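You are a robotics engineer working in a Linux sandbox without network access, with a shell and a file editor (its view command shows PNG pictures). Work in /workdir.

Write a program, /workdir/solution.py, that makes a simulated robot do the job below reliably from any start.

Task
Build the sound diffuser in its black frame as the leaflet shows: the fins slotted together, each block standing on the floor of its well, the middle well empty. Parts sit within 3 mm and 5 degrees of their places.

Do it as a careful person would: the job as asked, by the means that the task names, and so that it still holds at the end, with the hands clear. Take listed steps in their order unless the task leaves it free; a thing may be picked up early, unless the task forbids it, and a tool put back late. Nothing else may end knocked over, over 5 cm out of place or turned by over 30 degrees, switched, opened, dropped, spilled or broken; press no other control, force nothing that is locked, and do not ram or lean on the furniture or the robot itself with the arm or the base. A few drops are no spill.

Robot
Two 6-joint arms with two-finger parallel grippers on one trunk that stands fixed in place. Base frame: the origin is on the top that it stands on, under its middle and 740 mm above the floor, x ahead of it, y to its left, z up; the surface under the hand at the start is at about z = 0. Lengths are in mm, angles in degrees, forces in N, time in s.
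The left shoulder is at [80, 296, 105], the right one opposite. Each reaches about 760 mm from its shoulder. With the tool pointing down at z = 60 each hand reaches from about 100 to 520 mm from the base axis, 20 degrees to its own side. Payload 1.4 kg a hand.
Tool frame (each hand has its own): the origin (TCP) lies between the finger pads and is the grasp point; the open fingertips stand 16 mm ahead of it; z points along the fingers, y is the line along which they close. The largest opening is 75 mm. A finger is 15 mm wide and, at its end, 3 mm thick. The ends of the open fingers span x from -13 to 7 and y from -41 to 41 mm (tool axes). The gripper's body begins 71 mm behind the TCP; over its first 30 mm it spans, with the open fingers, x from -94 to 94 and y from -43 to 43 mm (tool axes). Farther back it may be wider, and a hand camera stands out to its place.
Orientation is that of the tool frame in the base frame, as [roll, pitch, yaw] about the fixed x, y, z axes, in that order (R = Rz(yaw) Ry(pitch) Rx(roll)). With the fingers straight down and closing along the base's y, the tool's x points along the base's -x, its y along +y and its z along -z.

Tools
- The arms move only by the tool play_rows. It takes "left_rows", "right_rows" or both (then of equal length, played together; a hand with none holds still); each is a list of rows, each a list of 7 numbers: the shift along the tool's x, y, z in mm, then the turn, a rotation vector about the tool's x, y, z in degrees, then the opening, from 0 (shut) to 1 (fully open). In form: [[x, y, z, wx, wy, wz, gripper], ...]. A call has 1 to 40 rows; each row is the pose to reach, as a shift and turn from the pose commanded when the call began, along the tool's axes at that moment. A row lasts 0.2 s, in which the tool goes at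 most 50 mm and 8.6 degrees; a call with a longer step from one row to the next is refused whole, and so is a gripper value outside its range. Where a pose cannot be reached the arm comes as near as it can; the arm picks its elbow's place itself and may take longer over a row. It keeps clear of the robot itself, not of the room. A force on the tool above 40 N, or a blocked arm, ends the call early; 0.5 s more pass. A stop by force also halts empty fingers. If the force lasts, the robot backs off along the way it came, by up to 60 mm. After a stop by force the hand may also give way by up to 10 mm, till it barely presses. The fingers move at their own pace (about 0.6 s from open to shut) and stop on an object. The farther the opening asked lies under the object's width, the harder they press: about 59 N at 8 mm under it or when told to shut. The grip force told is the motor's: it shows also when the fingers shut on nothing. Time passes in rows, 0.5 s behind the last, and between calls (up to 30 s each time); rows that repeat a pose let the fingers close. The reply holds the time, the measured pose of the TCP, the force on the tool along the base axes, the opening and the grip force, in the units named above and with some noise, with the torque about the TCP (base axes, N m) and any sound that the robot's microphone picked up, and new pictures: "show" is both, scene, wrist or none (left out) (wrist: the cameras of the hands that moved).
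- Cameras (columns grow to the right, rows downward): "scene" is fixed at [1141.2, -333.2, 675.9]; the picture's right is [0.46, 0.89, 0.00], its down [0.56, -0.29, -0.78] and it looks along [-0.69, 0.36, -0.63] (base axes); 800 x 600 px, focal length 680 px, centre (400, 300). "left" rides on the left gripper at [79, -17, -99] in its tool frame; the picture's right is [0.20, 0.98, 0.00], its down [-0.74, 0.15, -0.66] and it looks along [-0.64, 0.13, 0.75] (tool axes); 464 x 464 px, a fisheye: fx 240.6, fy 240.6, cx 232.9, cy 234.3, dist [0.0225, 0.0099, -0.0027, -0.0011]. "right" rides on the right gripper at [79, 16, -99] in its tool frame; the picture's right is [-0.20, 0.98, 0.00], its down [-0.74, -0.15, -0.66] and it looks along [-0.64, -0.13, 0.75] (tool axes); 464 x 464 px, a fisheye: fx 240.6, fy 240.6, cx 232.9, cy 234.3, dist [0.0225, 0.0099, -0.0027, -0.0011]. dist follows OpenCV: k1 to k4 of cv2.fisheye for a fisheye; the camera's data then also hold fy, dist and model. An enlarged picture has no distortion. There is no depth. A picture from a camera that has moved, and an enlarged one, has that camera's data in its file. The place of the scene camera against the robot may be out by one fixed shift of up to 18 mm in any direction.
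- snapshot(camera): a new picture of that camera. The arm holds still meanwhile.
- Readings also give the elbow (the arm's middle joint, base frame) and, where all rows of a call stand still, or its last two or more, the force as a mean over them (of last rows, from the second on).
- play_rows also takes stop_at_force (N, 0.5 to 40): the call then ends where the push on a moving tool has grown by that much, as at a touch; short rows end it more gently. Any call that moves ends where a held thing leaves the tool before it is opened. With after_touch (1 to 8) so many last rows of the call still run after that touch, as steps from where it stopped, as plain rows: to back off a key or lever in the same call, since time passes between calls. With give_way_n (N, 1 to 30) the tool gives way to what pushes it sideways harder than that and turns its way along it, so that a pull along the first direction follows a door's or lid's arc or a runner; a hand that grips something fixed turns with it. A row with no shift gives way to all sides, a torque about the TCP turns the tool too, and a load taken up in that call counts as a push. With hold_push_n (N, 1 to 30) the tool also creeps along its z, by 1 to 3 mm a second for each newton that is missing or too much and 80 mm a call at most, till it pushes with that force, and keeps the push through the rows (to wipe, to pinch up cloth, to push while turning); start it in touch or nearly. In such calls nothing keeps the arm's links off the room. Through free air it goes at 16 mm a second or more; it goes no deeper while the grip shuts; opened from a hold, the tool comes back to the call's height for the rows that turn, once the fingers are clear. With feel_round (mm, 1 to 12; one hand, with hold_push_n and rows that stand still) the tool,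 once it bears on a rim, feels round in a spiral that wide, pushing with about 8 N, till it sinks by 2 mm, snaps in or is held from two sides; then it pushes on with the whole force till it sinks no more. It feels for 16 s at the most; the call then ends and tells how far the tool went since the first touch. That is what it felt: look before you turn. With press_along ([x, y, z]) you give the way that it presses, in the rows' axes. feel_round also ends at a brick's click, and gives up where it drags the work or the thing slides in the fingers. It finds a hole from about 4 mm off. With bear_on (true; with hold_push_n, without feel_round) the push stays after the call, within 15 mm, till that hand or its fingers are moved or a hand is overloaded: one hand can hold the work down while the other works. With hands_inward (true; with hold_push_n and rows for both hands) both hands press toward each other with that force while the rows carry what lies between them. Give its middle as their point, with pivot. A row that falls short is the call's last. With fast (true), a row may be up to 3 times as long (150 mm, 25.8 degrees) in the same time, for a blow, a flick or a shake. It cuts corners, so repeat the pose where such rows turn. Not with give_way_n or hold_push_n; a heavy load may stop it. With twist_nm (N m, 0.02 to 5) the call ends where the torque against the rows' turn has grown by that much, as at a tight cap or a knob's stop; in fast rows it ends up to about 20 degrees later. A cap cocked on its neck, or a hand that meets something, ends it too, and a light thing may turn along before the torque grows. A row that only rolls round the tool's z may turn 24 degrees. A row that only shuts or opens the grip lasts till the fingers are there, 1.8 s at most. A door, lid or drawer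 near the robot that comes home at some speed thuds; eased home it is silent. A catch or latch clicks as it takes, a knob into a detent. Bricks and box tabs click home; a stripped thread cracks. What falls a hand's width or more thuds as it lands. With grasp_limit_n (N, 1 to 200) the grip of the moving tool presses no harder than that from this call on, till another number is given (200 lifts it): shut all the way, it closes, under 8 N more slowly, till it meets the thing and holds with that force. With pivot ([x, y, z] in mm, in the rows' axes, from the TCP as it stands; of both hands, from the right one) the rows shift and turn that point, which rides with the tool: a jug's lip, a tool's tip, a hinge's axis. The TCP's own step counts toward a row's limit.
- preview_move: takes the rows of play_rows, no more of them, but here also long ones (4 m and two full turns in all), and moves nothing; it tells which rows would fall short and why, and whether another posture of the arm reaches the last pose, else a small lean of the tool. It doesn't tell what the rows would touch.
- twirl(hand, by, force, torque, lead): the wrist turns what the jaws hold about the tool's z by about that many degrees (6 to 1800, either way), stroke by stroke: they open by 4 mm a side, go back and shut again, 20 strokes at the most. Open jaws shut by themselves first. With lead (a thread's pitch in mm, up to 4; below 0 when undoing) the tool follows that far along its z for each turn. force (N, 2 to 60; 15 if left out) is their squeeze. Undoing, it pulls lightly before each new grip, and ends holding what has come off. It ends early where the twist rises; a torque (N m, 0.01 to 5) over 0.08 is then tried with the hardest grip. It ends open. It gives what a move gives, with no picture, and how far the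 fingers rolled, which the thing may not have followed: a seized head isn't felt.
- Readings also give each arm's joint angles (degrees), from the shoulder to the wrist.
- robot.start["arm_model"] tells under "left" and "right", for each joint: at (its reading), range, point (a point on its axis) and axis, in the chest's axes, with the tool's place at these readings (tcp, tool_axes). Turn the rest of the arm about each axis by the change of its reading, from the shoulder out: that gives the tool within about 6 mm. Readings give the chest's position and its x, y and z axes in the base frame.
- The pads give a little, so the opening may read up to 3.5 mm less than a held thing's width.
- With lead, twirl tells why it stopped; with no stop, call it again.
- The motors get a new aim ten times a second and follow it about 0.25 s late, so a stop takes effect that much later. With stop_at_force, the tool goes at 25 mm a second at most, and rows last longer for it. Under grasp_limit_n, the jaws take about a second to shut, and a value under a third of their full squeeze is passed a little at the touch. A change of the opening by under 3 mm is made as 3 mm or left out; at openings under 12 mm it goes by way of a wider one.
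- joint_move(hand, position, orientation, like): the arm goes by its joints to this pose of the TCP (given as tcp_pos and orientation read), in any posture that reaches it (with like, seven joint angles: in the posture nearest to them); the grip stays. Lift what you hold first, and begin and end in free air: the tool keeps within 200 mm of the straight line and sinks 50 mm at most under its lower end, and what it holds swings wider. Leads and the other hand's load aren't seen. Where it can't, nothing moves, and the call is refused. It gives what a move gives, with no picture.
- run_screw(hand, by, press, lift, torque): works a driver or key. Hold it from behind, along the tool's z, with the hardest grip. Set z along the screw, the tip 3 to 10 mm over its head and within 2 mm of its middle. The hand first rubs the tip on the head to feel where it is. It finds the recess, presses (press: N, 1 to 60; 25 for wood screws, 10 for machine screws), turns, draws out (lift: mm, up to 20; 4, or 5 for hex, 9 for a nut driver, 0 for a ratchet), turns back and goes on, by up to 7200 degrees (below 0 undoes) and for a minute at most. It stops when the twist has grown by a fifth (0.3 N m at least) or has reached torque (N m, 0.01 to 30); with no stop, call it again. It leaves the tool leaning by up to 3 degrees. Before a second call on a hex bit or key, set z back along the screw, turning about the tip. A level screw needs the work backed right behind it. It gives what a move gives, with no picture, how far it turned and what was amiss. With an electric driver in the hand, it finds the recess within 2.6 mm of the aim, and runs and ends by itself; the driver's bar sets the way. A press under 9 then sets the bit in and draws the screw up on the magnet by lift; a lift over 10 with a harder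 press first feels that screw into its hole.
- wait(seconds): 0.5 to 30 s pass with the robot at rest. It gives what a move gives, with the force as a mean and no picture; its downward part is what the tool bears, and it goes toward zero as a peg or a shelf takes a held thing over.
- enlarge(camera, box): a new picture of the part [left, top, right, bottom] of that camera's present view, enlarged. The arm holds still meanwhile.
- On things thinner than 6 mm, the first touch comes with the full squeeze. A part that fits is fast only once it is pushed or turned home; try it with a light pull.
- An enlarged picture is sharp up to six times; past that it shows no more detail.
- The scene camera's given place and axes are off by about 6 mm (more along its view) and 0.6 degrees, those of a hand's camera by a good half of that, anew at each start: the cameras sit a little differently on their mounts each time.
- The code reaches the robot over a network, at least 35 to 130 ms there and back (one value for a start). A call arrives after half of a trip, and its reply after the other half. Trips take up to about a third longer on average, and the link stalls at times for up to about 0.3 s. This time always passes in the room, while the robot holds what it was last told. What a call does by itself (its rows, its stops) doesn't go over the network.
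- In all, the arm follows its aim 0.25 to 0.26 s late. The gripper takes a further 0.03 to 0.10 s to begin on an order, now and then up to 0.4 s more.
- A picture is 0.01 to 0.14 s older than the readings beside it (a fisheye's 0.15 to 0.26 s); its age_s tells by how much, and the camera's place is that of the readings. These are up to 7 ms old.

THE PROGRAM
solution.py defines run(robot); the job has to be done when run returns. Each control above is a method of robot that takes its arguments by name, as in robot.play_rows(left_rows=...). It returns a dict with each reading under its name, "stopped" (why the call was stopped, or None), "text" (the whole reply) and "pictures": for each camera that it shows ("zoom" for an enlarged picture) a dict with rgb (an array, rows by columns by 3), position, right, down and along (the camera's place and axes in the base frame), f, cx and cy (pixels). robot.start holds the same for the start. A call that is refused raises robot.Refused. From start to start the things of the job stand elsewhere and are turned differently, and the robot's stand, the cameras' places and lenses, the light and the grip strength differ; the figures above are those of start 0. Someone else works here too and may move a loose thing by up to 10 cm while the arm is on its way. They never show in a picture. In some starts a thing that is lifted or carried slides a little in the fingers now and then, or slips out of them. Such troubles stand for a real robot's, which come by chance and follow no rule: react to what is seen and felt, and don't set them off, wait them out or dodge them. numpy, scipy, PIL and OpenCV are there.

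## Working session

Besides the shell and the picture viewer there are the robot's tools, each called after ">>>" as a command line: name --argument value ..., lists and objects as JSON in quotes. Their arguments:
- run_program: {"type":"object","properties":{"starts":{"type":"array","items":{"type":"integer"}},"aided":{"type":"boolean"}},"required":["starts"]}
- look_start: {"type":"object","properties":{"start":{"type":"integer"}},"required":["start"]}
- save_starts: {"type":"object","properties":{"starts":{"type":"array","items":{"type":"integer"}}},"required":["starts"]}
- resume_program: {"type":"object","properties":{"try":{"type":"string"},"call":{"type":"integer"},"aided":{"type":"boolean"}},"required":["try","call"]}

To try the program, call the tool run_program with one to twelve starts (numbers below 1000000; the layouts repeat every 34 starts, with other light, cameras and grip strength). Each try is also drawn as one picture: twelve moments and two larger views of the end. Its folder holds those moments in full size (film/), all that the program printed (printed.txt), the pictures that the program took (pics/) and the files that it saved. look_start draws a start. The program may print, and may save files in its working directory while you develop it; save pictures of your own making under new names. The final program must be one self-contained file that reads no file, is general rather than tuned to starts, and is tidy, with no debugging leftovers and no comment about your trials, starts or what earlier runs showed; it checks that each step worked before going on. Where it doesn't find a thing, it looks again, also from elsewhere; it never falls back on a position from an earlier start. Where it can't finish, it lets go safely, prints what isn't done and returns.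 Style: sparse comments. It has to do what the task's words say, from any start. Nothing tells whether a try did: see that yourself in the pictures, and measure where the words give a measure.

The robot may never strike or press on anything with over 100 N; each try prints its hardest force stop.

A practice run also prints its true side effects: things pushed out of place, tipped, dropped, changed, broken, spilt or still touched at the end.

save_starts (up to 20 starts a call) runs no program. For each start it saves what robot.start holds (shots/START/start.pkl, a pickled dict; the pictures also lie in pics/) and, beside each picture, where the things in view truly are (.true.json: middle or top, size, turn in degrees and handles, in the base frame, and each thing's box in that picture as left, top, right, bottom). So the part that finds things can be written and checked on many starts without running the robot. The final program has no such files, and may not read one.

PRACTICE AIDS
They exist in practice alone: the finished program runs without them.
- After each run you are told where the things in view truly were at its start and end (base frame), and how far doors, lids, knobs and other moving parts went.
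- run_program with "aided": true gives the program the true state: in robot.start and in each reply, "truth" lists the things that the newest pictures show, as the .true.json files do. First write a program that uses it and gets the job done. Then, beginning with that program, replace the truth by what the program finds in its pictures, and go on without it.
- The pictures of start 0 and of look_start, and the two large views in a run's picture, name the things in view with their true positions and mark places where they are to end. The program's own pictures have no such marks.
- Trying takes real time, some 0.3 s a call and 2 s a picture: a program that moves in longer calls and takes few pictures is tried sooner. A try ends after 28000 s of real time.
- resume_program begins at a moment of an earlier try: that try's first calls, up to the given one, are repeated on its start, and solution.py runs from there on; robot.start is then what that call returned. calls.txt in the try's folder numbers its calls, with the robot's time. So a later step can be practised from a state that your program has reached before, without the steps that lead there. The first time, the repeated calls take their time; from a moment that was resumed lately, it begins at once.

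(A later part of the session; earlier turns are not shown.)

```bash
cd /workdir && wc -l src/*.py && cat src/job.py
```

```text
  201 src/arm.py
   80 src/find.py
  654 src/job.py
   88 src/kin.py
   86 src/shapes.py
   55 src/space.py
  229 src/view.py
  230 src/world.py
 1623 total
PATTERN = [['padauk', 'maple', 'walnut', 'bamboo', 'padauk'],
           ['bamboo', 'walnut', None, 'padauk', 'maple'],
           ['walnut', 'maple', 'bamboo', 'maple', 'walnut']]
SEATS = ([('long', planar(0, y * PITCH, 0, FLOOR)) for y in (0.5, -0.5)] +
         [('short', planar(x * PITCH, 0, 90, FLOOR)) for x in (1.5, 0.5, -0.5, -1.5)] +
         [(kind, planar((c - 2) * PITCH, (1 - r) * PITCH, 0, FLOOR))
          for kind in HEIGHT for c in range(4, -1, -1) for r in range(3) if PATTERN[r][c] == kind])
LOOKOUTS = [pose(tool_axes(heading, tilt) @ rot(EX, swing), p) for p, heading, tilt, swing in (
    ((330, -190, 270), -65, -20, -28), ((305, -38, 325), -57, -21, -28), ((520, -90, 250), -60, -15, -42),
    ((440, -300, 300), -90, -10, -40), ((240, 20, 250), -30, -25, -20))]
PARTS = [*LENGTH, *HEIGHT]
TABLE = (50, 820, -410, 300)
# Seen from the rack: where the frame is out of the hand's way, and where a fin is stood for a new grip.
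ASIDE, STAND = planar(-280, -200, -12), planar(-275, -325, -8)
GRIP_DEPTH = {'maple': 13.0, 'bamboo': 15.0, 'padauk': 15.0, 'walnut': 22.0}
NUDGED = 8, 8
QUARTERS = [planar(0, 0, 90 * k) for k in range(4)]
NOTHING = np.zeros((0, 4))


def choose(options):
    for option in options:
        return option
    raise Trouble('a place is out of reach')


def upright(T, z=0.0):
    return planar(*T[:2, 3], yaw_of(T), z)


def raised(T, z):
    return moved(T, (0, 0, z))


def radius_of(T):
    return math.dist(T[:2, 3], SHOULDER[:2])


def bearing(point):
    return math.degrees(math.atan2(point[1] - SHOULDER[1], point[0] - SHOULDER[0]))


def vantage(point, turn, distance):
    """A pose of the hand at which its camera sees that point past the fingers."""
    R = tool_axes(bearing(point) + turn, 25)
    return within_reach(pose(R, point - R @ (*CAMERA[:2], distance)))


def lying(kind):
    """The pose of a block that lies along x, its middle over the origin."""
    return pose(rot(EY, 90), (-HEIGHT[kind] / 2, 0, BLOCK / 2))


def hold(tilt, x, low):
    """A grip in a thing's own frame: the fingertips stand at x and reach down to the height low."""
    R = tool_axes(0, tilt)
    tips = np.array([(-5, 0, 16), (6, 0, 16)]) @ R.T
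    return pose(R, (x - (R @ (-1, 0, 10))[0], 0, low - tips[:, 2].min()))


def middle_hold(tilt):
    """A grip on a fin that keeps the fingers inside its middle well."""
    return hold(tilt, (tilt - 19) / 7, FIN_HEIGHT - 14)


def block_hold(kind, tilt):
    return hold(tilt, 0, HEIGHT[kind] - GRIP_DEPTH[kind])


class Job:
    def __init__(self, robot):
        start = robot.start
        reading, pic = read_pose(start), start['pictures']['right']
        self.world = World(reading, inv(reading) @ View(pic).T)
        self.world.observe(self.world.view(pic), self.world.hand)
        self.arm = Arm(robot, self.world)
        self.frame = self.rack = self.home = None
        self.sights = []

    def loose(self, *kinds):
        return [t for t in self.world.things if t.kind in kinds and t.parent in (None, self.rack)]

    def seated(self, *kinds):
        return [t for t in self.world.things if t.kind in kinds and t.parent and t.parent is self.frame]

    def others(self, *things):
        return [t for t in self.world.things if not any(t.rides_on(thing) for thing in things)]

    def missing(self, kind):
        return sum(k == kind for k, _ in SEATS) - sum(t.kind == kind for t in self.world.things)

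    def empty_seats(self):
        return [(kind, seat) for kind, seat in SEATS if all(apart(t.T, seat)[0] > 15 for t in self.seated(kind))]

    # Looking

    def try_out(self, view, kind, guesses, least, doubt, parent=None):
        """Add a thing to the world at the guess that the picture bears out best, if it does."""
        if guesses:
            thing = self.world.add(kind, guesses[0], parent, 0, 0)
            if self.world.seek(view, thing, guesses, least, doubt):
                return thing
            self.world.remove(thing)

    def find_frame(self, view, like, hidden):
        if self.frame and self.sees_frame(view):
            return True
        facing = yaw_of(self.frame.T) if self.frame else 0
        guesses = [T @ planar(0, 0, 180 * round((facing - yaw_of(T)) / 180))
                   for _, T in spot(view, like['black'], hidden, (*FRAME_SIZE, RIM), 9, (250, 750, -400, 200))[:4]]
        if guesses and self.frame:
            return self.world.seek(view, self.frame, guesses, 0.4, (20, 5))
        if guesses:
            self.frame = self.try_out(view, 'frame', guesses, 0.4, (20, 5))
        return bool(guesses and self.frame)

    def find_rack(self, view, like, hidden):
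        for _, T in spot(view, like['fin'], hidden, (110, 215, 30), 9, (600, 900, -300, 200))[:1]:
            self.rack = self.world.add('rack', T @ planar(0, 0, -180 * round(yaw_of(T) / 180)), None, 0, 0)
            for y in RACK_SLOTS:
                self.world.add('short', planar(0, y, 0, RACK_FLOOR), self.rack, (1, 0.3, 0), 0)
            self.world.seek(view, self.rack, [self.rack.T], 0.2, (10, 5))

    def sort_fins(self, view):
        """Tell the long fins in the rack from the short ones by their overhang."""
        like = likeness(view)['fin']
        overhang = [(x, 0, z) for x in (-95, -88, -81, -74) for z in (12, 20, 28)]
        for fin in sorted(self.loose(*LENGTH), key=lambda f: -lookup(view, like, apply(f.place, overhang)).mean())[:2]:
            fin.kind = 'long'
        self.world.observe(view, self.rack)

    def find_blocks(self, view, like, hidden, kind):
        height = HEIGHT[kind]
        spots = spot(view, like[kind], hidden, (BLOCK, BLOCK, height), 3.5, TABLE)
        if self.home is not None:
            spots += [(score, T @ lying(kind)) for score, T in spot(view, like[kind], hidden, (height, BLOCK, BLOCK), 3.5, TABLE)]
        spots.sort(key=lambda s: -s[0])
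        middle = np.array([(0, 0, height / 2, 0)])
        while self.missing(kind):
            guesses = [T for score, T in spots if score > 0.52 and room([T], middle, self.world.things, False) > 12]
            if not (guesses and self.try_out(view, kind, guesses[:10], 0.47, (5, 8))):
                break

    def find_fin(self, view, kind):
        """Look for a missing fin along the rack's empty grooves and where fins are stood."""
        taken = [fin.T[1, 3] for fin in self.loose(*LENGTH) if fin.parent]
        grooves = [planar(x, y, 0, RACK_FLOOR) for y in RACK_SLOTS for x in range(-90, 21, 10) if all(abs(y - t) > 10 for t in taken)]
        if not self.try_out(view, kind, grooves, 0.5, ((4, 0.3, 0), 0), self.rack):
            self.try_out(view, kind, [self.rack.place @ STAND], 0.5, NUDGED)

    def sight(self):
        """Take a picture and keep it, with the likeness of its colours and with what the hand hides."""
        arm, view = self.arm, self.arm.look()
        if not arm.load:
            self.world.observe(view, self.world.hand)
        self.sights.append((view, likeness(view), covered(view, self.world.bodies([arm.load] if arm.load else []))))
        return self.sights[-1]

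    def survey(self):
        """Look over the table from three places, or from more if need be, and find the loose things anew."""
        arm, world = self.arm, self.world
        arm.lift(max(200 - arm.place[2, 3], 20))
        arm.anchor()
        stale, frame_seen, self.sights = self.loose(*HEIGHT), False, []
        for k, goal in enumerate(LOOKOUTS):
            if k > 2 and frame_seen and not any(map(self.missing, PARTS)):
                break
            if room([goal], arm.outline(), self.others(world.hand)) < 15:
                continue
            arm.travel(goal)
            while stale:
                world.remove(stale.pop())
            view, like, hidden = self.sight()
            frame_seen |= self.find_frame(view, like, hidden)
            if self.rack:
                world.observe(view, self.rack, 0.3)
            for block in self.loose(*HEIGHT):
                fit = world.fit(view, block)
                if not world.accept(view, fit, 0.3) and fit.count > 30:
                    world.remove(block)
            if not self.rack:
                self.find_rack(view, like, hidden)
            if not self.loose('leaflet'):
                score, T = spot_leaflet(view, like['paper'])
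                if score > 0.55:
                    world.add('leaflet', T, None, 0, 0)
            for kind in filter(self.missing, HEIGHT):
                self.find_blocks(view, like, hidden, kind)
            if k >= 2 and self.rack:
                if self.missing('short') < 0:
                    self.sort_fins(view)
                for kind in filter(self.missing, LENGTH):
                    self.find_fin(view, kind)
        if not (frame_seen and self.rack):
            raise Trouble('the frame or the rack is not to be seen')
        if self.home is None:
            self.home = self.frame.place

    def find_stray(self, kind):
        """Look closely for a missing part. It may be in its seat or, if it is a block, lie anyhow on other things."""
        arm, world = self.arm, self.world
        for turn in (-40, 40):
            arm.travel(vantage(apply(self.frame.place, (0, 0, 60)), turn, 170))
            view = self.sight()[0]
            self.check_frame(view)
        if self.try_out(view, kind, [seat for k, seat in self.empty_seats() if k == kind], 0.55, None, self.frame) or kind in LENGTH:
            return None
        known = world.bodies([t for t in world.things if t.kind == kind])[:-1]
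        score, T = spot_tumbled([(view, np.where(hidden | covered(view, known), np.float32(0.4), like[kind]))
                                 for view, like, hidden in self.sights], (BLOCK, BLOCK, HEIGHT[kind]), TABLE)
        block = None
        for turn in (30, -30) if score > 0.25 else ():
            arm.travel(vantage(apply(T, (0, 0, HEIGHT[kind] / 2)), turn, 120))
            view = arm.look()
            self.sees_frame(view)
            if block:
                world.observe(view, block, 0.35)
            else:
                block = self.try_out(view, kind, [T], 0.4, ((4, 4, 4), 6))
        return block

    def sees_frame(self, view):
        self.world.loosen(self.frame, (0.4, 0.4, 0), (0, 0, 0.2))
        fit = self.world.best_fit(view, self.frame, NUDGED)
        jumped = fit.doubt and apart(fit.D @ self.frame.place, self.frame.place)[0] > 12
        return not jumped and self.world.accept(view, fit, 0.34)

    def check_frame(self, view):
        if not self.sees_frame(view):
            raise Trouble('the frame is not where it was')

    def check_part(self, view, part, least, doubt=None):
        if not self.world.observe(view, part, least, doubt):
            self.world.remove(part)
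            raise Trouble(f'a {part.kind} part is not where it was')

    def check_held(self, view, thing, slide=8):
        across = np.rint(np.abs(thing.T[1, :3]))
        if not self.world.observe(view, thing, 0.25, ((5, 5, slide) * (1 - across), 8 * across), 0.12):
            raise Trouble(f'a {thing.kind} part is not seen in the fingers')

    def watch(self, thing, slide=0):
        """See anew how the held part stands to the frame. How far it has slid down shows only while its foot is free."""
        view = self.arm.look()
        self.check_frame(view)
        self.check_held(view, thing, slide)

    def height_over(self, thing, seat):
        """How far the higher end of a part stands above its seat."""
        half = LENGTH.get(thing.kind, 0) / 2
        return apply(inv(self.frame.place @ seat) @ thing.place, [(-half, 0, 0), (half, 0, 0)])[:, 2].max()

    # Holding

    def shut_on(self, width):
        if not -2.5 < self.arm.grip(0) - width < 4:
            raise Trouble('the fingers missed')

    def attach(self, thing):
        """Note that the fingers have squared and centred a thing between them."""
        T = inv(self.arm.place) @ thing.place
        k = np.abs(T[1, :3]).argmax()
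        T = turned(T, np.cross(T[:3, k] * np.sign(T[1, k]), EY), math.degrees(1), (0, 0, 10))
        T = moved(T, (0, -T[1, 3], 0))
        self.world.put(thing, T, self.world.hand, 1.5 - 1.1 * np.eye(3)[k], 0.7)

    def carry(self, thing, T):
        """The pose of the hand at which the held thing stands at T."""
        return T @ inv(thing.T)

    def set_down(self, thing, T, opening):
        arm = self.arm
        goal = self.carry(thing, T)
        arm.line(raised(goal, 15), raised(goal, -2), mm=5, learn=0)
        if arm.place[2, 3] > goal[2, 3] + 14:
            arm.lift(30)
            raise Trouble('something is in the way')
        left = moved(T, (thing.place - T)[:3, 3] * (1, 1, 0))
        arm.grip(opening)
        self.world.leave(thing, left, *level_sigmas(T, 1.5, 1.5))

    # Blocks

    def block_grips(self, block, poses, gap, wanted):
        """For each tilt, the cost and the turn of the best grip with which a block goes through these poses."""
        flips = np.eye(4), pose(rot(EX, 180), (0, 0, HEIGHT[block.kind]))
        others, best = self.others(block), {}
        for tilt, flip, quarter in itertools.product(range(0, 135, 5), flips, QUARTERS):
            way = [T @ flip @ quarter @ block_hold(block.kind, tilt) for T in poses]
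            T, top = way[-1], (poses[-1] @ flip)[2, 2]
            if top > -0.5 and abs(T[2, 1]) < 0.5 and T[2, 2] < -0.3 and easy(way):
                clear = room(rise(T, T[2, 3] + 110, 22), hand_points(gap), others)
                q, stretch = joints(T)
                cost = abs(q[5]) / 8 + abs(q[4] - 90) / 3 + 5 * max(wanted - clear, 0) + max(30 - stretch, 0) / 2
                if clear > 0 and cost < best.get(tilt, (math.inf,))[0]:
                    best[tilt] = cost, flip @ quarter
        return best

    def pick_grips(self, block):
        return self.block_grips(block, [raised(block.place, 30), block.place], 56, 8)

    def take_block(self, block, picks, places):
        """Lift a block with the best grip that also serves where it goes. Gives the turn that it will have there."""
        arm = self.arm
        tilt = min(picks.keys() & places.keys(), key=lambda t: picks[t][0] + places[t][0] + abs(t - 10) / 2)
        grip = picks[tilt][1] @ block_hold(block.kind, tilt)
        arm.opening = 58
        arm.travel(within_reach(raised(block.place @ grip, 40)))
        self.check_part(arm.look(), block, 0.45, NUDGED)
        goal = block.place @ grip
        arm.line(moved(goal, 22 * (EZ - goal[2, 1] * goal[:3, 1])), goal, mm=8)
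        self.shut_on(BLOCK)
        self.attach(block)
        arm.lift(25)
        return places[tilt][1] @ inv(picks[tilt][1])

    def free_spots(self, block, cloud, laid):
        """Places for a block on the table, outside that cloud, the roomiest first."""
        others, body = self.others(block), balls(shell(block.kind))
< truncated lines 330-366 >
... / 2), side * np.where(inner, a, b) + z * EZ)
                for a, b, z, lean in steps]

    def seat_block(self, block, seat, turn):
        arm, way = self.arm, self.way_in(seat)

        def at(step, shift=(0, 0, 0)):
            return self.carry(block, self.frame.place @ seat @ moved(step, shift) @ turn)

        arm.travel(within_reach(raised(at(way[0]), 15)), 28)
        for shift, yaw in (((0, 0, 0), 0), ((1.5, 1.5, -2), 1.5), ((-1.5, -1.5, -2), -1.5)):
            self.watch(block, 8)
            arm.line(at(way[0], (0, 0, -6)), at(way[1]), mm=6, learn=0)
            self.watch(block)
            arm.line(*(at(planar(0, 0, yaw) @ step, shift) for step in way[2:]), mm=2.5, learn=0)
            self.watch(block)
            if self.height_over(block, seat) < 6:
                return self.release(block, seat, 46)
            arm.line(raised(arm.place, 15), at(way[0]), mm=8)
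        raise Trouble(f'a {block.kind} block does not go in')

    def release(self, part, seat, opening):
        """Let go of a part in its seat. If it is then seen to stand high, press it down once more."""
        arm, grip = self.arm, self.arm.place
        for again in range(3):
            if again:
                arm.line(raised(grip, 15), grip, mm=8)
                arm.grip(0)
                arm.line(raised(grip, -12), mm=3, learn=0)
            arm.line(arm.place, learn=0)
            arm.grip(opening)
            self.world.put(part, seat, self.frame, 0.3, 0.3)
            arm.lift(40)
            view = arm.look()
            self.check_frame(view)
            self.check_part(view, part, 0.2, ((0, 0, 4), (0, 2, 0)))
            if self.height_over(part, seat) < 3:
                return self.world.put(part, seat, self.frame, 0.3, 0.3)
        self.world.remove(part)
        raise Trouble(f'a {part.kind} part stays above its seat')

    def fill_well(self, kind, seat):
        blocks = sorted(self.loose(kind), key=lambda b: radius_of(b.place))
        way = [self.frame.place @ seat @ step for step in self.way_in(seat)[:-1] + [np.eye(4)]]
        places = self.block_grips(blocks[0], way, 44, 3)
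        for block in blocks:
            picks = self.pick_grips(block)
            if picks.keys() & places.keys():
                return self.seat_block(block, seat, self.take_block(block, picks, places))
        if self.frame_astray():
            return self.move_frame(self.rack.place @ ASIDE)
        around = sorted(self.loose(*HEIGHT), key=lambda b: apart(b.place, blocks[0].place)[0])
        if not any(map(self.set_aside, around[:4])):
            raise Trouble(f'a {kind} block is out of reach')

    # The frame

    def frame_astray(self):
        mm, degrees = apart(self.frame.place, self.rack.place @ ASIDE)
        return mm > 22 or degrees > 7

    def handles(self):
        """Grips on the frame's wall or on a part in it, with what they hold and its width."""
        for tilt in range(10, 56, 5):
            yield planar(0, 6 - FRAME_SIZE[1] / 2) @ hold(tilt, 0, FLOOR + 5), self.frame, 12
            for fin in self.seated('long'):
                yield fin.T @ middle_hold(tilt), fin, 4
            for block, quarter in itertools.product(self.seated(*HEIGHT), QUARTERS):
                yield block.T @ quarter @ block_hold(block.kind, tilt), block, BLOCK

    def clear(self, cloud):
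        """Move the blocks that stand in this cloud of balls."""
        cloud = cloud[cloud[:, 2] - cloud[:, 3] < HEIGHT['walnut'] + 15]
        for block in self.loose(*HEIGHT):
            if room([np.eye(4)], cloud, [block], False) < 8 and not self.set_aside(block, cloud):
                raise Trouble(f'a {block.kind} block is in the way')

    def move_frame(self, goal):
        arm, frame = self.arm, self.frame
        way = [frame.place] + between(frame.place, goal, 25, 6)
        grip, width = choose((grip, width) for grip, part, width in self.handles()
                             if easy([raised(T @ grip, z) for T in (frame.place, goal) for z in (0, 40)])
                             and room([frame.place @ grip], hand_points(width + 14), [t for t in self.seated(*SHAPES) if t is not part]) > 3)
        self.clear(np.vstack([self.fin_space(), swept(way, balls(shell('frame'))), swept([T @ grip for T in way], hand_points(width))]))
        arm.opening = width + 18
        arm.travel(raised(frame.place @ grip, 40))
        self.check_frame(arm.look())
        arm.line(raised(frame.place @ grip, 20), frame.place @ grip, mm=8)
        self.shut_on(width)
        held, shift = inv(arm.place) @ frame.place, (goal - frame.place)[:3, 3]
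        arm.line(moved(goal, 9 * shift / np.linalg.norm(shift) - EZ) @ inv(held), mm=8, learn=0)
        self.world.leave(frame, upright(arm.place @ held), (4, 4, 0), (0, 0, 4))
        arm.grip(width + 14)
        arm.lift(60)
        self.check_frame(arm.look())

    def push_home(self):
        """Push the finished diffuser toward its first place, with both fingertips on its wall."""
        arm, frame = self.arm, self.frame
        push = planar(0, -FRAME_SIZE[1] / 2 - 6, 90) @ hold(52, 0, 15)
        turn = np.clip(yaw_of(inv(frame.place) @ self.home), -10, 10)
        goal = planar(*self.home[:2, 3], yaw_of(frame.place) + turn) @ push
        arm.opening = OPEN
        arm.travel(raised(frame.place @ planar(0, -25) @ push, 25))
        self.check_frame(arm.look())
        arm.line(frame.place @ planar(0, -12) @ push, frame.place @ push, goal, mm=8, learn=0)
        arm.line(moved(goal, 0.8 * (goal - arm.place)[:3, 3] * (1, 1, 0)), mm=8, learn=0)
        self.world.leave(frame, upright(arm.place @ inv(push)), (6, 6, 0), (0, 0, 5))
        arm.line(raised(frame.place @ planar(0, -30) @ push, 30), learn=0)
        self.check_frame(arm.look())

    # Fins

    def fin_way(self, fin):
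        """Poses of the hand that take a fin out of the rack. The farther it is, the less of its corner is pinched, and the more askew."""
        pinches = [(20, 0), (17, 0), (14, 0), (14, 2), (14, 4)] + [(12 - skew / 6, skew) for skew in range(4, 27, 2)]
        for (depth, skew), tilt in itertools.product(pinches, np.arange(52, 61, 0.5)):
            corner = fin.place @ planar(depth - LENGTH[fin.kind] / 2, 0, 0, FIN_HEIGHT - 2.5 - 0.6 * depth)
            # With this roll the fingertip's edge lies flat on the fin.
            R = rot(EX, skew / math.tan(math.radians(tilt)) + min(skew, 2)) @ tool_axes(skew, tilt)
            first, square = (corner @ pose(S, -16 * S[:, 2]) for S in (R, tool_axes(0, tilt + skew / 6)))
            if apply(first, CAMERA)[2] > 20.5 and easy([first], 7 - skew / 5):
                out = choose(T for T in (moved(square, (-back, 0, 14)) for back in range(8, 110, 3)) if easy([T], 12))
                return [first, moved(first, (-0.5 * skew, 0, 2)), out, moved(out, (-20, 0, 45))]
        raise Trouble('a fin is out of reach')

    def stand_space(self, kind, stand):
        poses = [stand @ hold(54, x - LENGTH[kind] / 2, 13) for x in (5, 35, 65)]
        return np.vstack([swept(poses, hand_points(24)), swept([stand], balls(shell(kind)) + (0, 0, 0, 20))])

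    def fin_space(self):
        """Balls that fill the room which the hand needs till all fins are out of the rack."""
        clouds = [NOTHING]
        for fin in self.loose(*LENGTH):
            if fin.parent:
                poses = [moved(T, (-back, 0, 0)) for T in self.fin_way(fin)[:3] for back in (0, 22)]
                clouds += [swept(poses, hand_points(24)), self.stand_space(fin.kind, self.rack.place @ STAND)]
        return np.vstack(clouds)

    def draw_fin(self, fin):
        arm, world = self.arm, self.world
        arm.opening = 24
        arm.travel(moved(self.fin_way(fin)[0], (-22, 0, 22)))
        view = arm.look()
        world.observe(view, self.rack)
        self.check_part(view, fin, 0.25)
        first, *out = self.fin_way(fin)
        arm.line(moved(first, (-11, 0, 5)), mm=4, learn=0)
        arm.creep(first)
        arm.grip(0)
        self.attach(fin)
        if world.gap < 1.5:
            raise Trouble('the fingers missed a fin')
        arm.line(*out, mm=5, learn=0)

    def stand_fin(self, fin, stand):
        """Set a fin down on its edge, far end first where the camera would else touch the table."""
        self.arm.travel(self.carry(fin, raised(stand, 35)), 24)
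        low = max(23 - apply(self.carry(fin, stand), CAMERA)[2], 0)
        pitch = math.degrees(low / (LENGTH[fin.kind] + 110))
        self.set_down(fin, stand @ turned(np.eye(4), EY, pitch, (LENGTH[fin.kind] / 2, 0, 0)), 13)
        fin.T = upright(fin.T)

    def grip_middle(self, fin, seat):
        """Take a fin that stands on the table by its middle."""
        arm, world = self.arm, self.world
        grip = choose(g for g in map(middle_hold, range(10, 54, 2))
                      if easy([raised(T @ g, z) for T in (fin.place, self.frame.place @ seat) for z in (0, 55)], 7))
        if arm.opening != 13:
            arm.opening = 30
            arm.travel(within_reach(raised(fin.place @ grip, 35)))
            self.check_part(arm.look(), fin, 0.35, NUDGED)
        for _ in range(3):
            arm.line(moved(fin.place @ grip, (-15, 0, -4 if arm.opening == 13 else 16)), fin.place @ grip, mm=6)
            self.shut_on(4)
            self.attach(fin)
            view = arm.look()
            self.check_frame(view)
            if not world.seek(view, fin, [fin.T @ planar(x, 0) for x in range(-15, 16, 3)], 0.3, ((1, 0, 0), 0)):
                raise Trouble('a fin is not seen in the fingers')
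            if abs((inv(fin.T) - grip)[0, 3]) < 4:
                return arm.lift(30)
            arm.grip(13)
            world.leave(fin, upright(fin.place), (1, 1, 0), (0, 0, 1))
        raise Trouble('the fingers miss the middle of a fin')

    def seat_fin(self, fin, seat):
        """Dip the near end into its groove, draw it against the groove's back, level the fin and push it down."""
        arm = self.arm
        lean, clear, dip, entry, back, side = (3, 28, 12, 2, 2, 0) if fin.kind == 'long' else (6, 45, 19, -0.3, 1, 0.7)
        aim = side * EY

        def at(x, z, pitch=lean):
            return self.carry(fin, self.frame.place @ seat @ pose(rot(EY, -pitch), aim + (x, 0, z)))

        arm.travel(within_reach(at(entry, clear + 10)), 10)
        for _ in range(3):
            self.watch(fin, 8)
            arm.line(at(entry, clear), at(back, dip), mm=4, learn=0)
            self.watch(fin)
            miss = apply(inv(self.frame.place @ seat), fin.place[:3, 3]) - back * EX
            arm.line(at(-5, dip), at(-5, 9, 0), at(-4, 1, 0), at(-1, -9, 0), mm=2.5, learn=0)
            self.watch(fin)
            if self.height_over(fin, seat) < 4:
                return self.release(fin, seat, 16)
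            aim = aim - np.clip(miss, -2, 2) * (1, 1, 0)
            arm.line(raised(arm.place, 20), within_reach(at(entry, clear + 10)), mm=8)
        raise Trouble('a fin does not go in')

    def fill_grooves(self, kind, seat):
        if self.frame_astray():
            self.move_frame(self.rack.place @ ASIDE)
        self.clear(self.fin_space())
        fin = min(self.loose(kind), key=lambda f: (f.parent is not None, f.place[1, 3]))
        if fin.parent:
            self.draw_fin(fin)
            self.stand_fin(fin, self.rack.place @ STAND)
        self.grip_middle(fin, seat)
        self.seat_fin(fin, seat)

    # The whole job

    def put_down(self, thing):
        """Leave the held thing at a free place on the table."""
        arm, others = self.arm, self.others(thing)
        if thing.kind in LENGTH:
            drag = [Thing('frame', T) for T in between(self.frame.place, self.rack.place @ ASIDE, 25, 6)]
            stands = [self.rack.place @ moved(STAND, (x, y, 0)) for x in (0, -40, 40) for y in range(0, 320, 20)]
            self.stand_fin(thing, max((T for T in stands if easy([self.carry(thing, T)])), key=lambda T: min(
                room([np.eye(4)], self.stand_space(thing.kind, T), others + drag, False), 5)))
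            arm.grip(24)
            return arm.lift(45)
        turns = [flip @ quarter for flip in (np.eye(4), pose(rot(EX, 180), (0, 0, HEIGHT[thing.kind]))) for quarter in QUARTERS]
        places = (T @ turn for laid in (np.eye(4), lying(thing.kind)) for T in self.free_spots(thing, NOTHING, laid) for turn in turns)
        self.put_block(thing, choose(T for T in places if easy([self.carry(thing, raised(T, z)) for z in (0, 25)])
                                     and room([self.carry(thing, T)], hand_points(52), others) > 3))

    def recover(self):
        arm = self.arm
        if arm.load and arm.grip(0) < 1.5:
            self.world.remove(arm.load)
        if not arm.load:
            arm.grip(min(max(self.world.gap + 12, 24), OPEN))
        self.survey()
        if arm.load:
            self.put_down(arm.load)

    def work(self):
        for kind in filter(self.missing, PARTS):
            block = self.find_stray(kind)
            if block and not self.set_aside(block):
                raise Trouble(f'a fallen {kind} block is out of reach')
        while self.empty_seats():
            kind, seat = self.empty_seats()[0]
            if not self.loose(kind):
                raise Trouble(f'no {kind} part is to be seen')
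            (self.fill_grooves if kind in LENGTH else self.fill_well)(kind, seat)
        for _ in range(3):
            if (inv(self.frame.place) @ self.home)[1, 3] > 20:
                self.push_home()
        self.arm.travel(LOOKOUTS[0])

    def let_go(self):
        """Leave whatever is held, at a free place or else on what lies below it, and raise the hand."""
        arm = self.arm
        with contextlib.suppress(Trouble, ValueError):
            if arm.load:
                self.put_down(arm.load)
        with contextlib.suppress(Trouble):
            if arm.load:
                drop = swept([arm.place], arm.outline())[:, 2].min()
                arm.line(raised(arm.place, -drop), mm=4, learn=0, stop_at_force=15)
        with contextlib.suppress(Trouble):
            arm.grip(min(self.world.gap + 12, OPEN))
            arm.lift(max(200 - arm.place[2, 3], 20))

    def finish(self, step):
        """Work on through setbacks, looking anew after each, till all is done or one part has failed too often."""
        setbacks = collections.Counter()
        while max(setbacks.values(), default=0) < 8:
            try:
                step()
                return self.work()
            except (Trouble, ValueError) as trouble:
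                print(f'Setback: {trouble}')
                setbacks[len(self.empty_seats())] += 1
                step = self.recover
        self.let_go()


def run(robot):
    job = Job(robot)
    park_left(robot)
    job.finish(job.survey)
    left = collections.Counter(kind for kind, _ in job.empty_seats())
    if left:
        print('Not done. Parts still to be placed:', ', '.join(f'{n} {kind}' for kind, n in left.items()))
    else:
        print('The diffuser is built.')
```

```bash
cd /workdir; cat build.sh; cat tmp/devrun.py; cat tmp/dev.py
```

```text
#!/bin/bash
cd /workdir; rm -f solution.py
for f in kin shapes view world find space arm job; do [ $f != kin ] && printf '\n\n' >> solution.py; cat src/$f.py >> solution.py; done
cat /dev/null "$@" >> solution.py; python -m py_compile solution.py

import pickle,time,traceback,os
np.set_printoptions(precision=2,suppress=True,linewidth=200)
_log=open('log.txt','w',buffering=1)
_print=print
def log(*a): _print(*a,file=_log)
def draw(view,bodies,name,sc=2):
    e=Edges(view,bodies,range(len(bodies)-1),3,4) if len(bodies)>1 else None
    im=(255*(view.rgb[:,:,::-1]/255.)**.75).astype(np.uint8);im=cv2.resize(im,None,fx=sc,fy=sc,interpolation=cv2.INTER_CUBIC)
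    if e and len(e.P):
        for u,k in zip(e.uv,e.nearest(np.zeros(len(e.P)),1.2)[1]): cv2.circle(im,tuple(np.int32(((u+.5)*sc-.5)*16)),16,(0,255,0) if k>.25 else (0,0,255),-1,cv2.LINE_AA,4)
    cv2.imwrite(name+'.jpg',im)
_rec=open('replies.pkl','wb')
def record(n,name,k,r):
    r=dict(r);r['pictures']={c:{**p,'rgb':cv2.imencode('.png',np.asarray(p['rgb'],np.uint8))[1]} for c,p in (r.get('pictures') or {}).items() if c!='left'}
    pickle.dump((n,name,k,r),_rec);_rec.flush()
def where(e): return ' '.join(f'{f.name}:{f.lineno}' for f in traceback.extract_tb(e.__traceback__)[-5:])
class Counter:
    """counts calls, logs them"""
    def __init__(s,robot,n=0): s.robot,s.n,s.start,s.Refused=robot,n,robot.start,robot.Refused;s.last=robot.start;record(n,'start',{},robot.start)
    def __getattr__(s,name):
        def call(**k):
            flush()
            r=getattr(s.robot,name)(**k);s.n+=1;_N[0]=s.n;s.last=r;record(s.n,name,k,r)
            if 'show' not in k and 'right_ft_force' in r:
                log(f"#{s.n} t{r.get('t',0):.0f} {name} {len(k.get('right_rows',[]))} {[(a,b) for a,b in k.items() if 'rows' not in a and b!=200] or ''} F",np.array(r['right_ft_force']),'gap',r['right_finger_gap'],r['right_gripper_force'],r['stopped'] or '',*[l for l in r['text'].split('\n') if 'sound' in l.lower() or 'heard' in l.lower()])
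            return r
        return call
_pending=[];_J=[]
def flush():
    while _pending:
        n,v,w=_pending.pop();v.T=w.camera.place
        if DRAW: draw(v,w.bodies(),f'v{n:03d}')
DRAW=True
import collections
_look=Arm.look
def look(self):
    v=_look(self);_pending.append((self.robot.n,v,self.world));log(f'#{self.robot.n} look at',self.place[:3,3]);return v
Arm.look=look
_fit=World.fit
def fit(self,view,thing,*a,**k):
    f=_fit(self,view,thing,*a,**k)
    log(f'     fit {thing.kind}{"?" if f.doubt else ""} q{f.quality:.2f} n{f.count}',apply(f.D,thing.place[:3,3])-thing.place[:3,3],rotvec(f.D[:3,:3]));return f
World.fit=fit
_line=Arm.line
def line(self,*poses,**k):
    ok=_line(self,*poses,**k);log('     line to',poses[-1][:3,3],'miss',self.place[:3,3]-poses[-1][:3,3],rotvec(self.place[:3,:3]@poses[-1][:3,:3].T));return ok
Arm.line=line
def save(job,name=''):
    flush();r=job.arm.robot;job.arm.robot=None
    state={k:([] if k=='sights' else v) for k,v in job.__dict__.items()}
    def plain(o,seen):
        if isinstance(o,tuple): return tuple(plain(v,seen) for v in o)
        if isinstance(o,(Thing,World,Arm,View)):
            if id(o) not in seen: seen[id(o)]=d={'__c':type(o).__name__};d.update({k:plain(v,seen) for k,v in o.__dict__.items()})
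            return seen[id(o)]
        if isinstance(o,list): return [plain(v,seen) for v in o]
        if isinstance(o,dict): return {k:plain(v,seen) for k,v in o.items()}
        return o
    pickle.dump(plain(state,{}),open(f'state{r.n:03d}.pkl','wb'));job.arm.robot=r;log(f'=== saved {r.n} {name}')
def load(robot,path):
    def build(o,seen):
        if isinstance(o,dict) and '__c' in o:
            if id(o) not in seen:
                seen[id(o)]=x=object.__new__(globals()[o['__c']]);x.__dict__.update({k:build(v,seen) for k,v in o.items() if k!='__c'})
            return seen[id(o)]
        if isinstance(o,(list,tuple)): return type(o)([build(v,seen) for v in o])
        if isinstance(o,dict): return {k:build(v,seen) for k,v in o.items()}
        return o
    job=object.__new__(Job);job.__dict__.update(build(pickle.load(open('/workdir/runs/'+path,'rb')),{}))
    job.sights=[];job.arm.robot=Counter(robot,int(path[-7:-4]));return job
_run=run
def main(robot): _run(Counter(robot))
def run(robot):
    t=time.time()
    try: main(robot)
    except Exception as e: log('!!! END',repr(e),where(e));print('END',repr(e),where(e))
    flush();log('real',time.time()-t,'cpu',time.process_time())
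_watch=Job.watch
def rel(job,fin):
    if not job.empty_seats(): return
    D=inv(job.frame.place@job.empty_seats()[0][1])@fin.place
    if fin.kind in LENGTH:
        h=LENGTH[fin.kind]/2;log('   REL near',apply(D,(-h,0,0))+(h,0,0),'far',apply(D,(h,0,0))-(h,0,0),'roll',rotvec(D[:3,:3])[0].round(2))
    else:
        log('   REL',D[:3,3],min((rotvec((D@q)[:3,:3]) for q in QUARTERS),key=np.linalg.norm))
def watch(self,thing,*a):
    r=_watch(self,thing,*a);rel(self,thing);return r
Job.watch=watch
def traced(name,keep=False):
    f=getattr(Job,name)
    def g(self,*a,**k):
        log(f'=== {name}',*[x if isinstance(x,str) else (x.kind,x.place[:3,3]) if isinstance(x,Thing) else x[:3,3] for x in a if isinstance(x,(str,Thing)) or getattr(x,'shape',0)==(4,4)])
        r=f(self,*a,**k)
        if keep: save(self,keep)
        return r
    setattr(Job,name,g)
for _n in ('fill_well','fill_grooves','set_aside','move_frame','put_down','put_block','stand_fin','grip_middle','draw_fin','push_home'): traced(_n)
traced('release','in')
_survey=Job.survey
def survey(self):
    _survey(self);log('=== survey missing',[k for k in [*LENGTH,*HEIGHT] for _ in range(self.missing(k))],'not upright',[(t.kind,t.place[:3,3]) for t in self.world.things if t.place[2,2]<.8],'frame',self.frame.place[:2,3]);save(self,'survey')
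Job.survey=survey
_creep=Arm.creep
def creep(self,*P):
    _creep(self,*P);T=P[-1];log('     crept miss',self.place[:3,3]-T[:3,3],rotvec(self.place[:3,:3]@T[:3,:3].T),'stretch',round(joints(T)[1],1))
Arm.creep=creep
_seek=World.seek
def seek(self,view,thing,guesses,*a,**k):
    World.fit=quiet;_q.clear();old=thing.T
    try: ok=_seek(self,view,thing,guesses,*a,**k)
    finally: World.fit=fit
    log(f'     seek {thing.kind} {ok}',' '.join(f'{100*q:.0f}' for q in _q),'from',old[:3,3],'to',thing.T[:3,3],rotvec(thing.T[:3,:3]));return ok
_q=[]
def quiet(self,*a,**k):
    f=_fit(self,*a,**k);_q.append(f.quality);return f
World.seek=seek
def truth_of(r,word): return [(np.round(t['centre']),t.get('turn',t.get('yaw'))) for t in (r.get('truth') or []) if word in t['name']]
_recover=Job.recover
def recover(self):
    save(self,'trouble');self.arm.robot.snapshot(camera='scene');_recover(self)
Job.recover=recover
def print(*a):
    import sys
    e=sys.exc_info()[1]
    if e: log('!!! TROUBLE',repr(e),where(e));_print(_N[0],str(a[0])[:70])
    else: log('===',*a);_print(*a)
_N=[0]
traced('find_stray')
import json,pickle,os,sys,glob
for _f in ('kin','shapes','view','world','find','space','arm','job'): exec(compile(open(f'/workdir/src/{_f}.py').read(),_f+'.py','exec'))
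np.set_printoptions(precision=2,suppress=True,linewidth=200)
def loadpic(f):
    j=json.load(open(f+'.json'));j['rgb']=cv2.imread(f+'.png')[:,:,::-1];return j
def body(kind,T): return (T,SHAPES[kind],MATERIAL[kind])
def draw(view,e,sc=2,g=0.7,w=None):
    im=(255*(view.rgb[:,:,::-1]/255.)**g).astype(np.uint8);im=cv2.resize(im,None,fx=sc,fy=sc,interpolation=cv2.INTER_CUBIC)
    if w is None: w=e.nearest(np.zeros(len(e.P)),1.2)[1]
    for u,k in zip(e.uv,w): cv2.circle(im,tuple(np.int32(((u+.5)*sc-.5)*16)),16,(0,255,0) if k>.25 else (0,0,255),-1,cv2.LINE_AA,4)
    return im
def fitcam(view,bodies,wanted,reaches=(30,20,12,6,4,3),extra=None):
    for reach in reaches:
        e=Edges(view,bodies,wanted,reach);c=e.P.mean(0)
        J=np.column_stack([e.slope,np.cross(e.P-c,e.slope)]);d=np.zeros(6)
        for wd in (reach/1.5,reach/2,reach/3,reach/3):
            o,w=e.nearest(J@d,wd)
            d=np.linalg.solve((J.T*w)@J+np.diag([1e-2]*3+[1e2]*3),(J.T*w)@o)
        view.T=inv(pose(None,c)@twist(d)@pose(None,-c))@view.T
    e=Edges(view,bodies,wanted,4);o,w=e.nearest(np.zeros(len(e.P)),1.5)
    return e,np.sqrt((w*o*o).sum()/w.sum()),w.mean()
def rd(r): return pose(Rotation.from_euler('xyz',r['right_orientation'],degrees=True).as_matrix(),r['right_tcp_pos'])
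def truth(s):
    T={}
    for c in ('scene','left','right'):
        j=json.load(open(f'/workdir/shots/{s%34}/pics/000_{c}.true.json'))
        for t in (j if isinstance(j,list) else j.get('things',j)): T[(t['name'],round(t['centre'][0]),round(t['centre'][1]))]=t
    return list(T.values())
def overlay(view,bodies,sc=1.5,g=.75):
    return draw(view,Edges(view,bodies,range(len(bodies)-1),3,4),sc,g)
def state(path):
    def build(o,seen):
        if isinstance(o,dict) and '__c' in o:
            if id(o) not in seen:
                seen[id(o)]=x=object.__new__(globals()[o['__c']]);x.__dict__.update({k:build(v,seen) for k,v in o.items() if k!='__c'})
            return seen[id(o)]
        if isinstance(o,(list,tuple)): return type(o)([build(v,seen) for v in o])
        if isinstance(o,dict): return {k:build(v,seen) for k,v in o.items()}
        return o
    job=object.__new__(Job);job.__dict__.update(build(pickle.load(open('/workdir/runs/'+path,'rb')),{}));return job
def replies(run):
    out=[]
    with open(f'/workdir/runs/{run}/replies.pkl','rb') as f:
        while True:
            try: n,name,k,r=pickle.load(f)
            except EOFError: return out
            for p in r['pictures'].values(): p['rgb']=cv2.imdecode(p['rgb'],1)
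            out.append((n,name,k,r))
def scatter(sets,xr,yr,title='',w=380,h=300):
    im=np.full((h,w,3),255,np.uint8)
    X=lambda x:int((x-xr[0])/(xr[1]-xr[0])*w);Y=lambda y:int(h-(y-yr[0])/(yr[1]-yr[0])*h)
    for v in np.arange(math.ceil(yr[0]),yr[1],max(1,round((yr[1]-yr[0])/8))): cv2.line(im,(0,Y(v)),(w,Y(v)),(220,220,220));cv2.putText(im,f'{v:g}',(2,Y(v)),0,.35,(0,0,0))
    for v in np.linspace(*xr,5)[1:-1]: cv2.line(im,(X(v),0),(X(v),h),(220,220,220));cv2.putText(im,f'{v:.3g}',(X(v),h-4),0,.35,(0,0,0))
    for (x,y),c in zip(sets,[(0,0,255),(0,160,0),(255,0,0),(0,0,0),(0,160,255),(200,0,200)]*5):
        for a,b in zip(x,y): cv2.circle(im,(X(a),Y(b)),2,c,-1)
    cv2.putText(im,title,(30,14),0,.45,(0,0,0));cv2.rectangle(im,(0,0),(w-1,h-1),(0,0,0));return im
```

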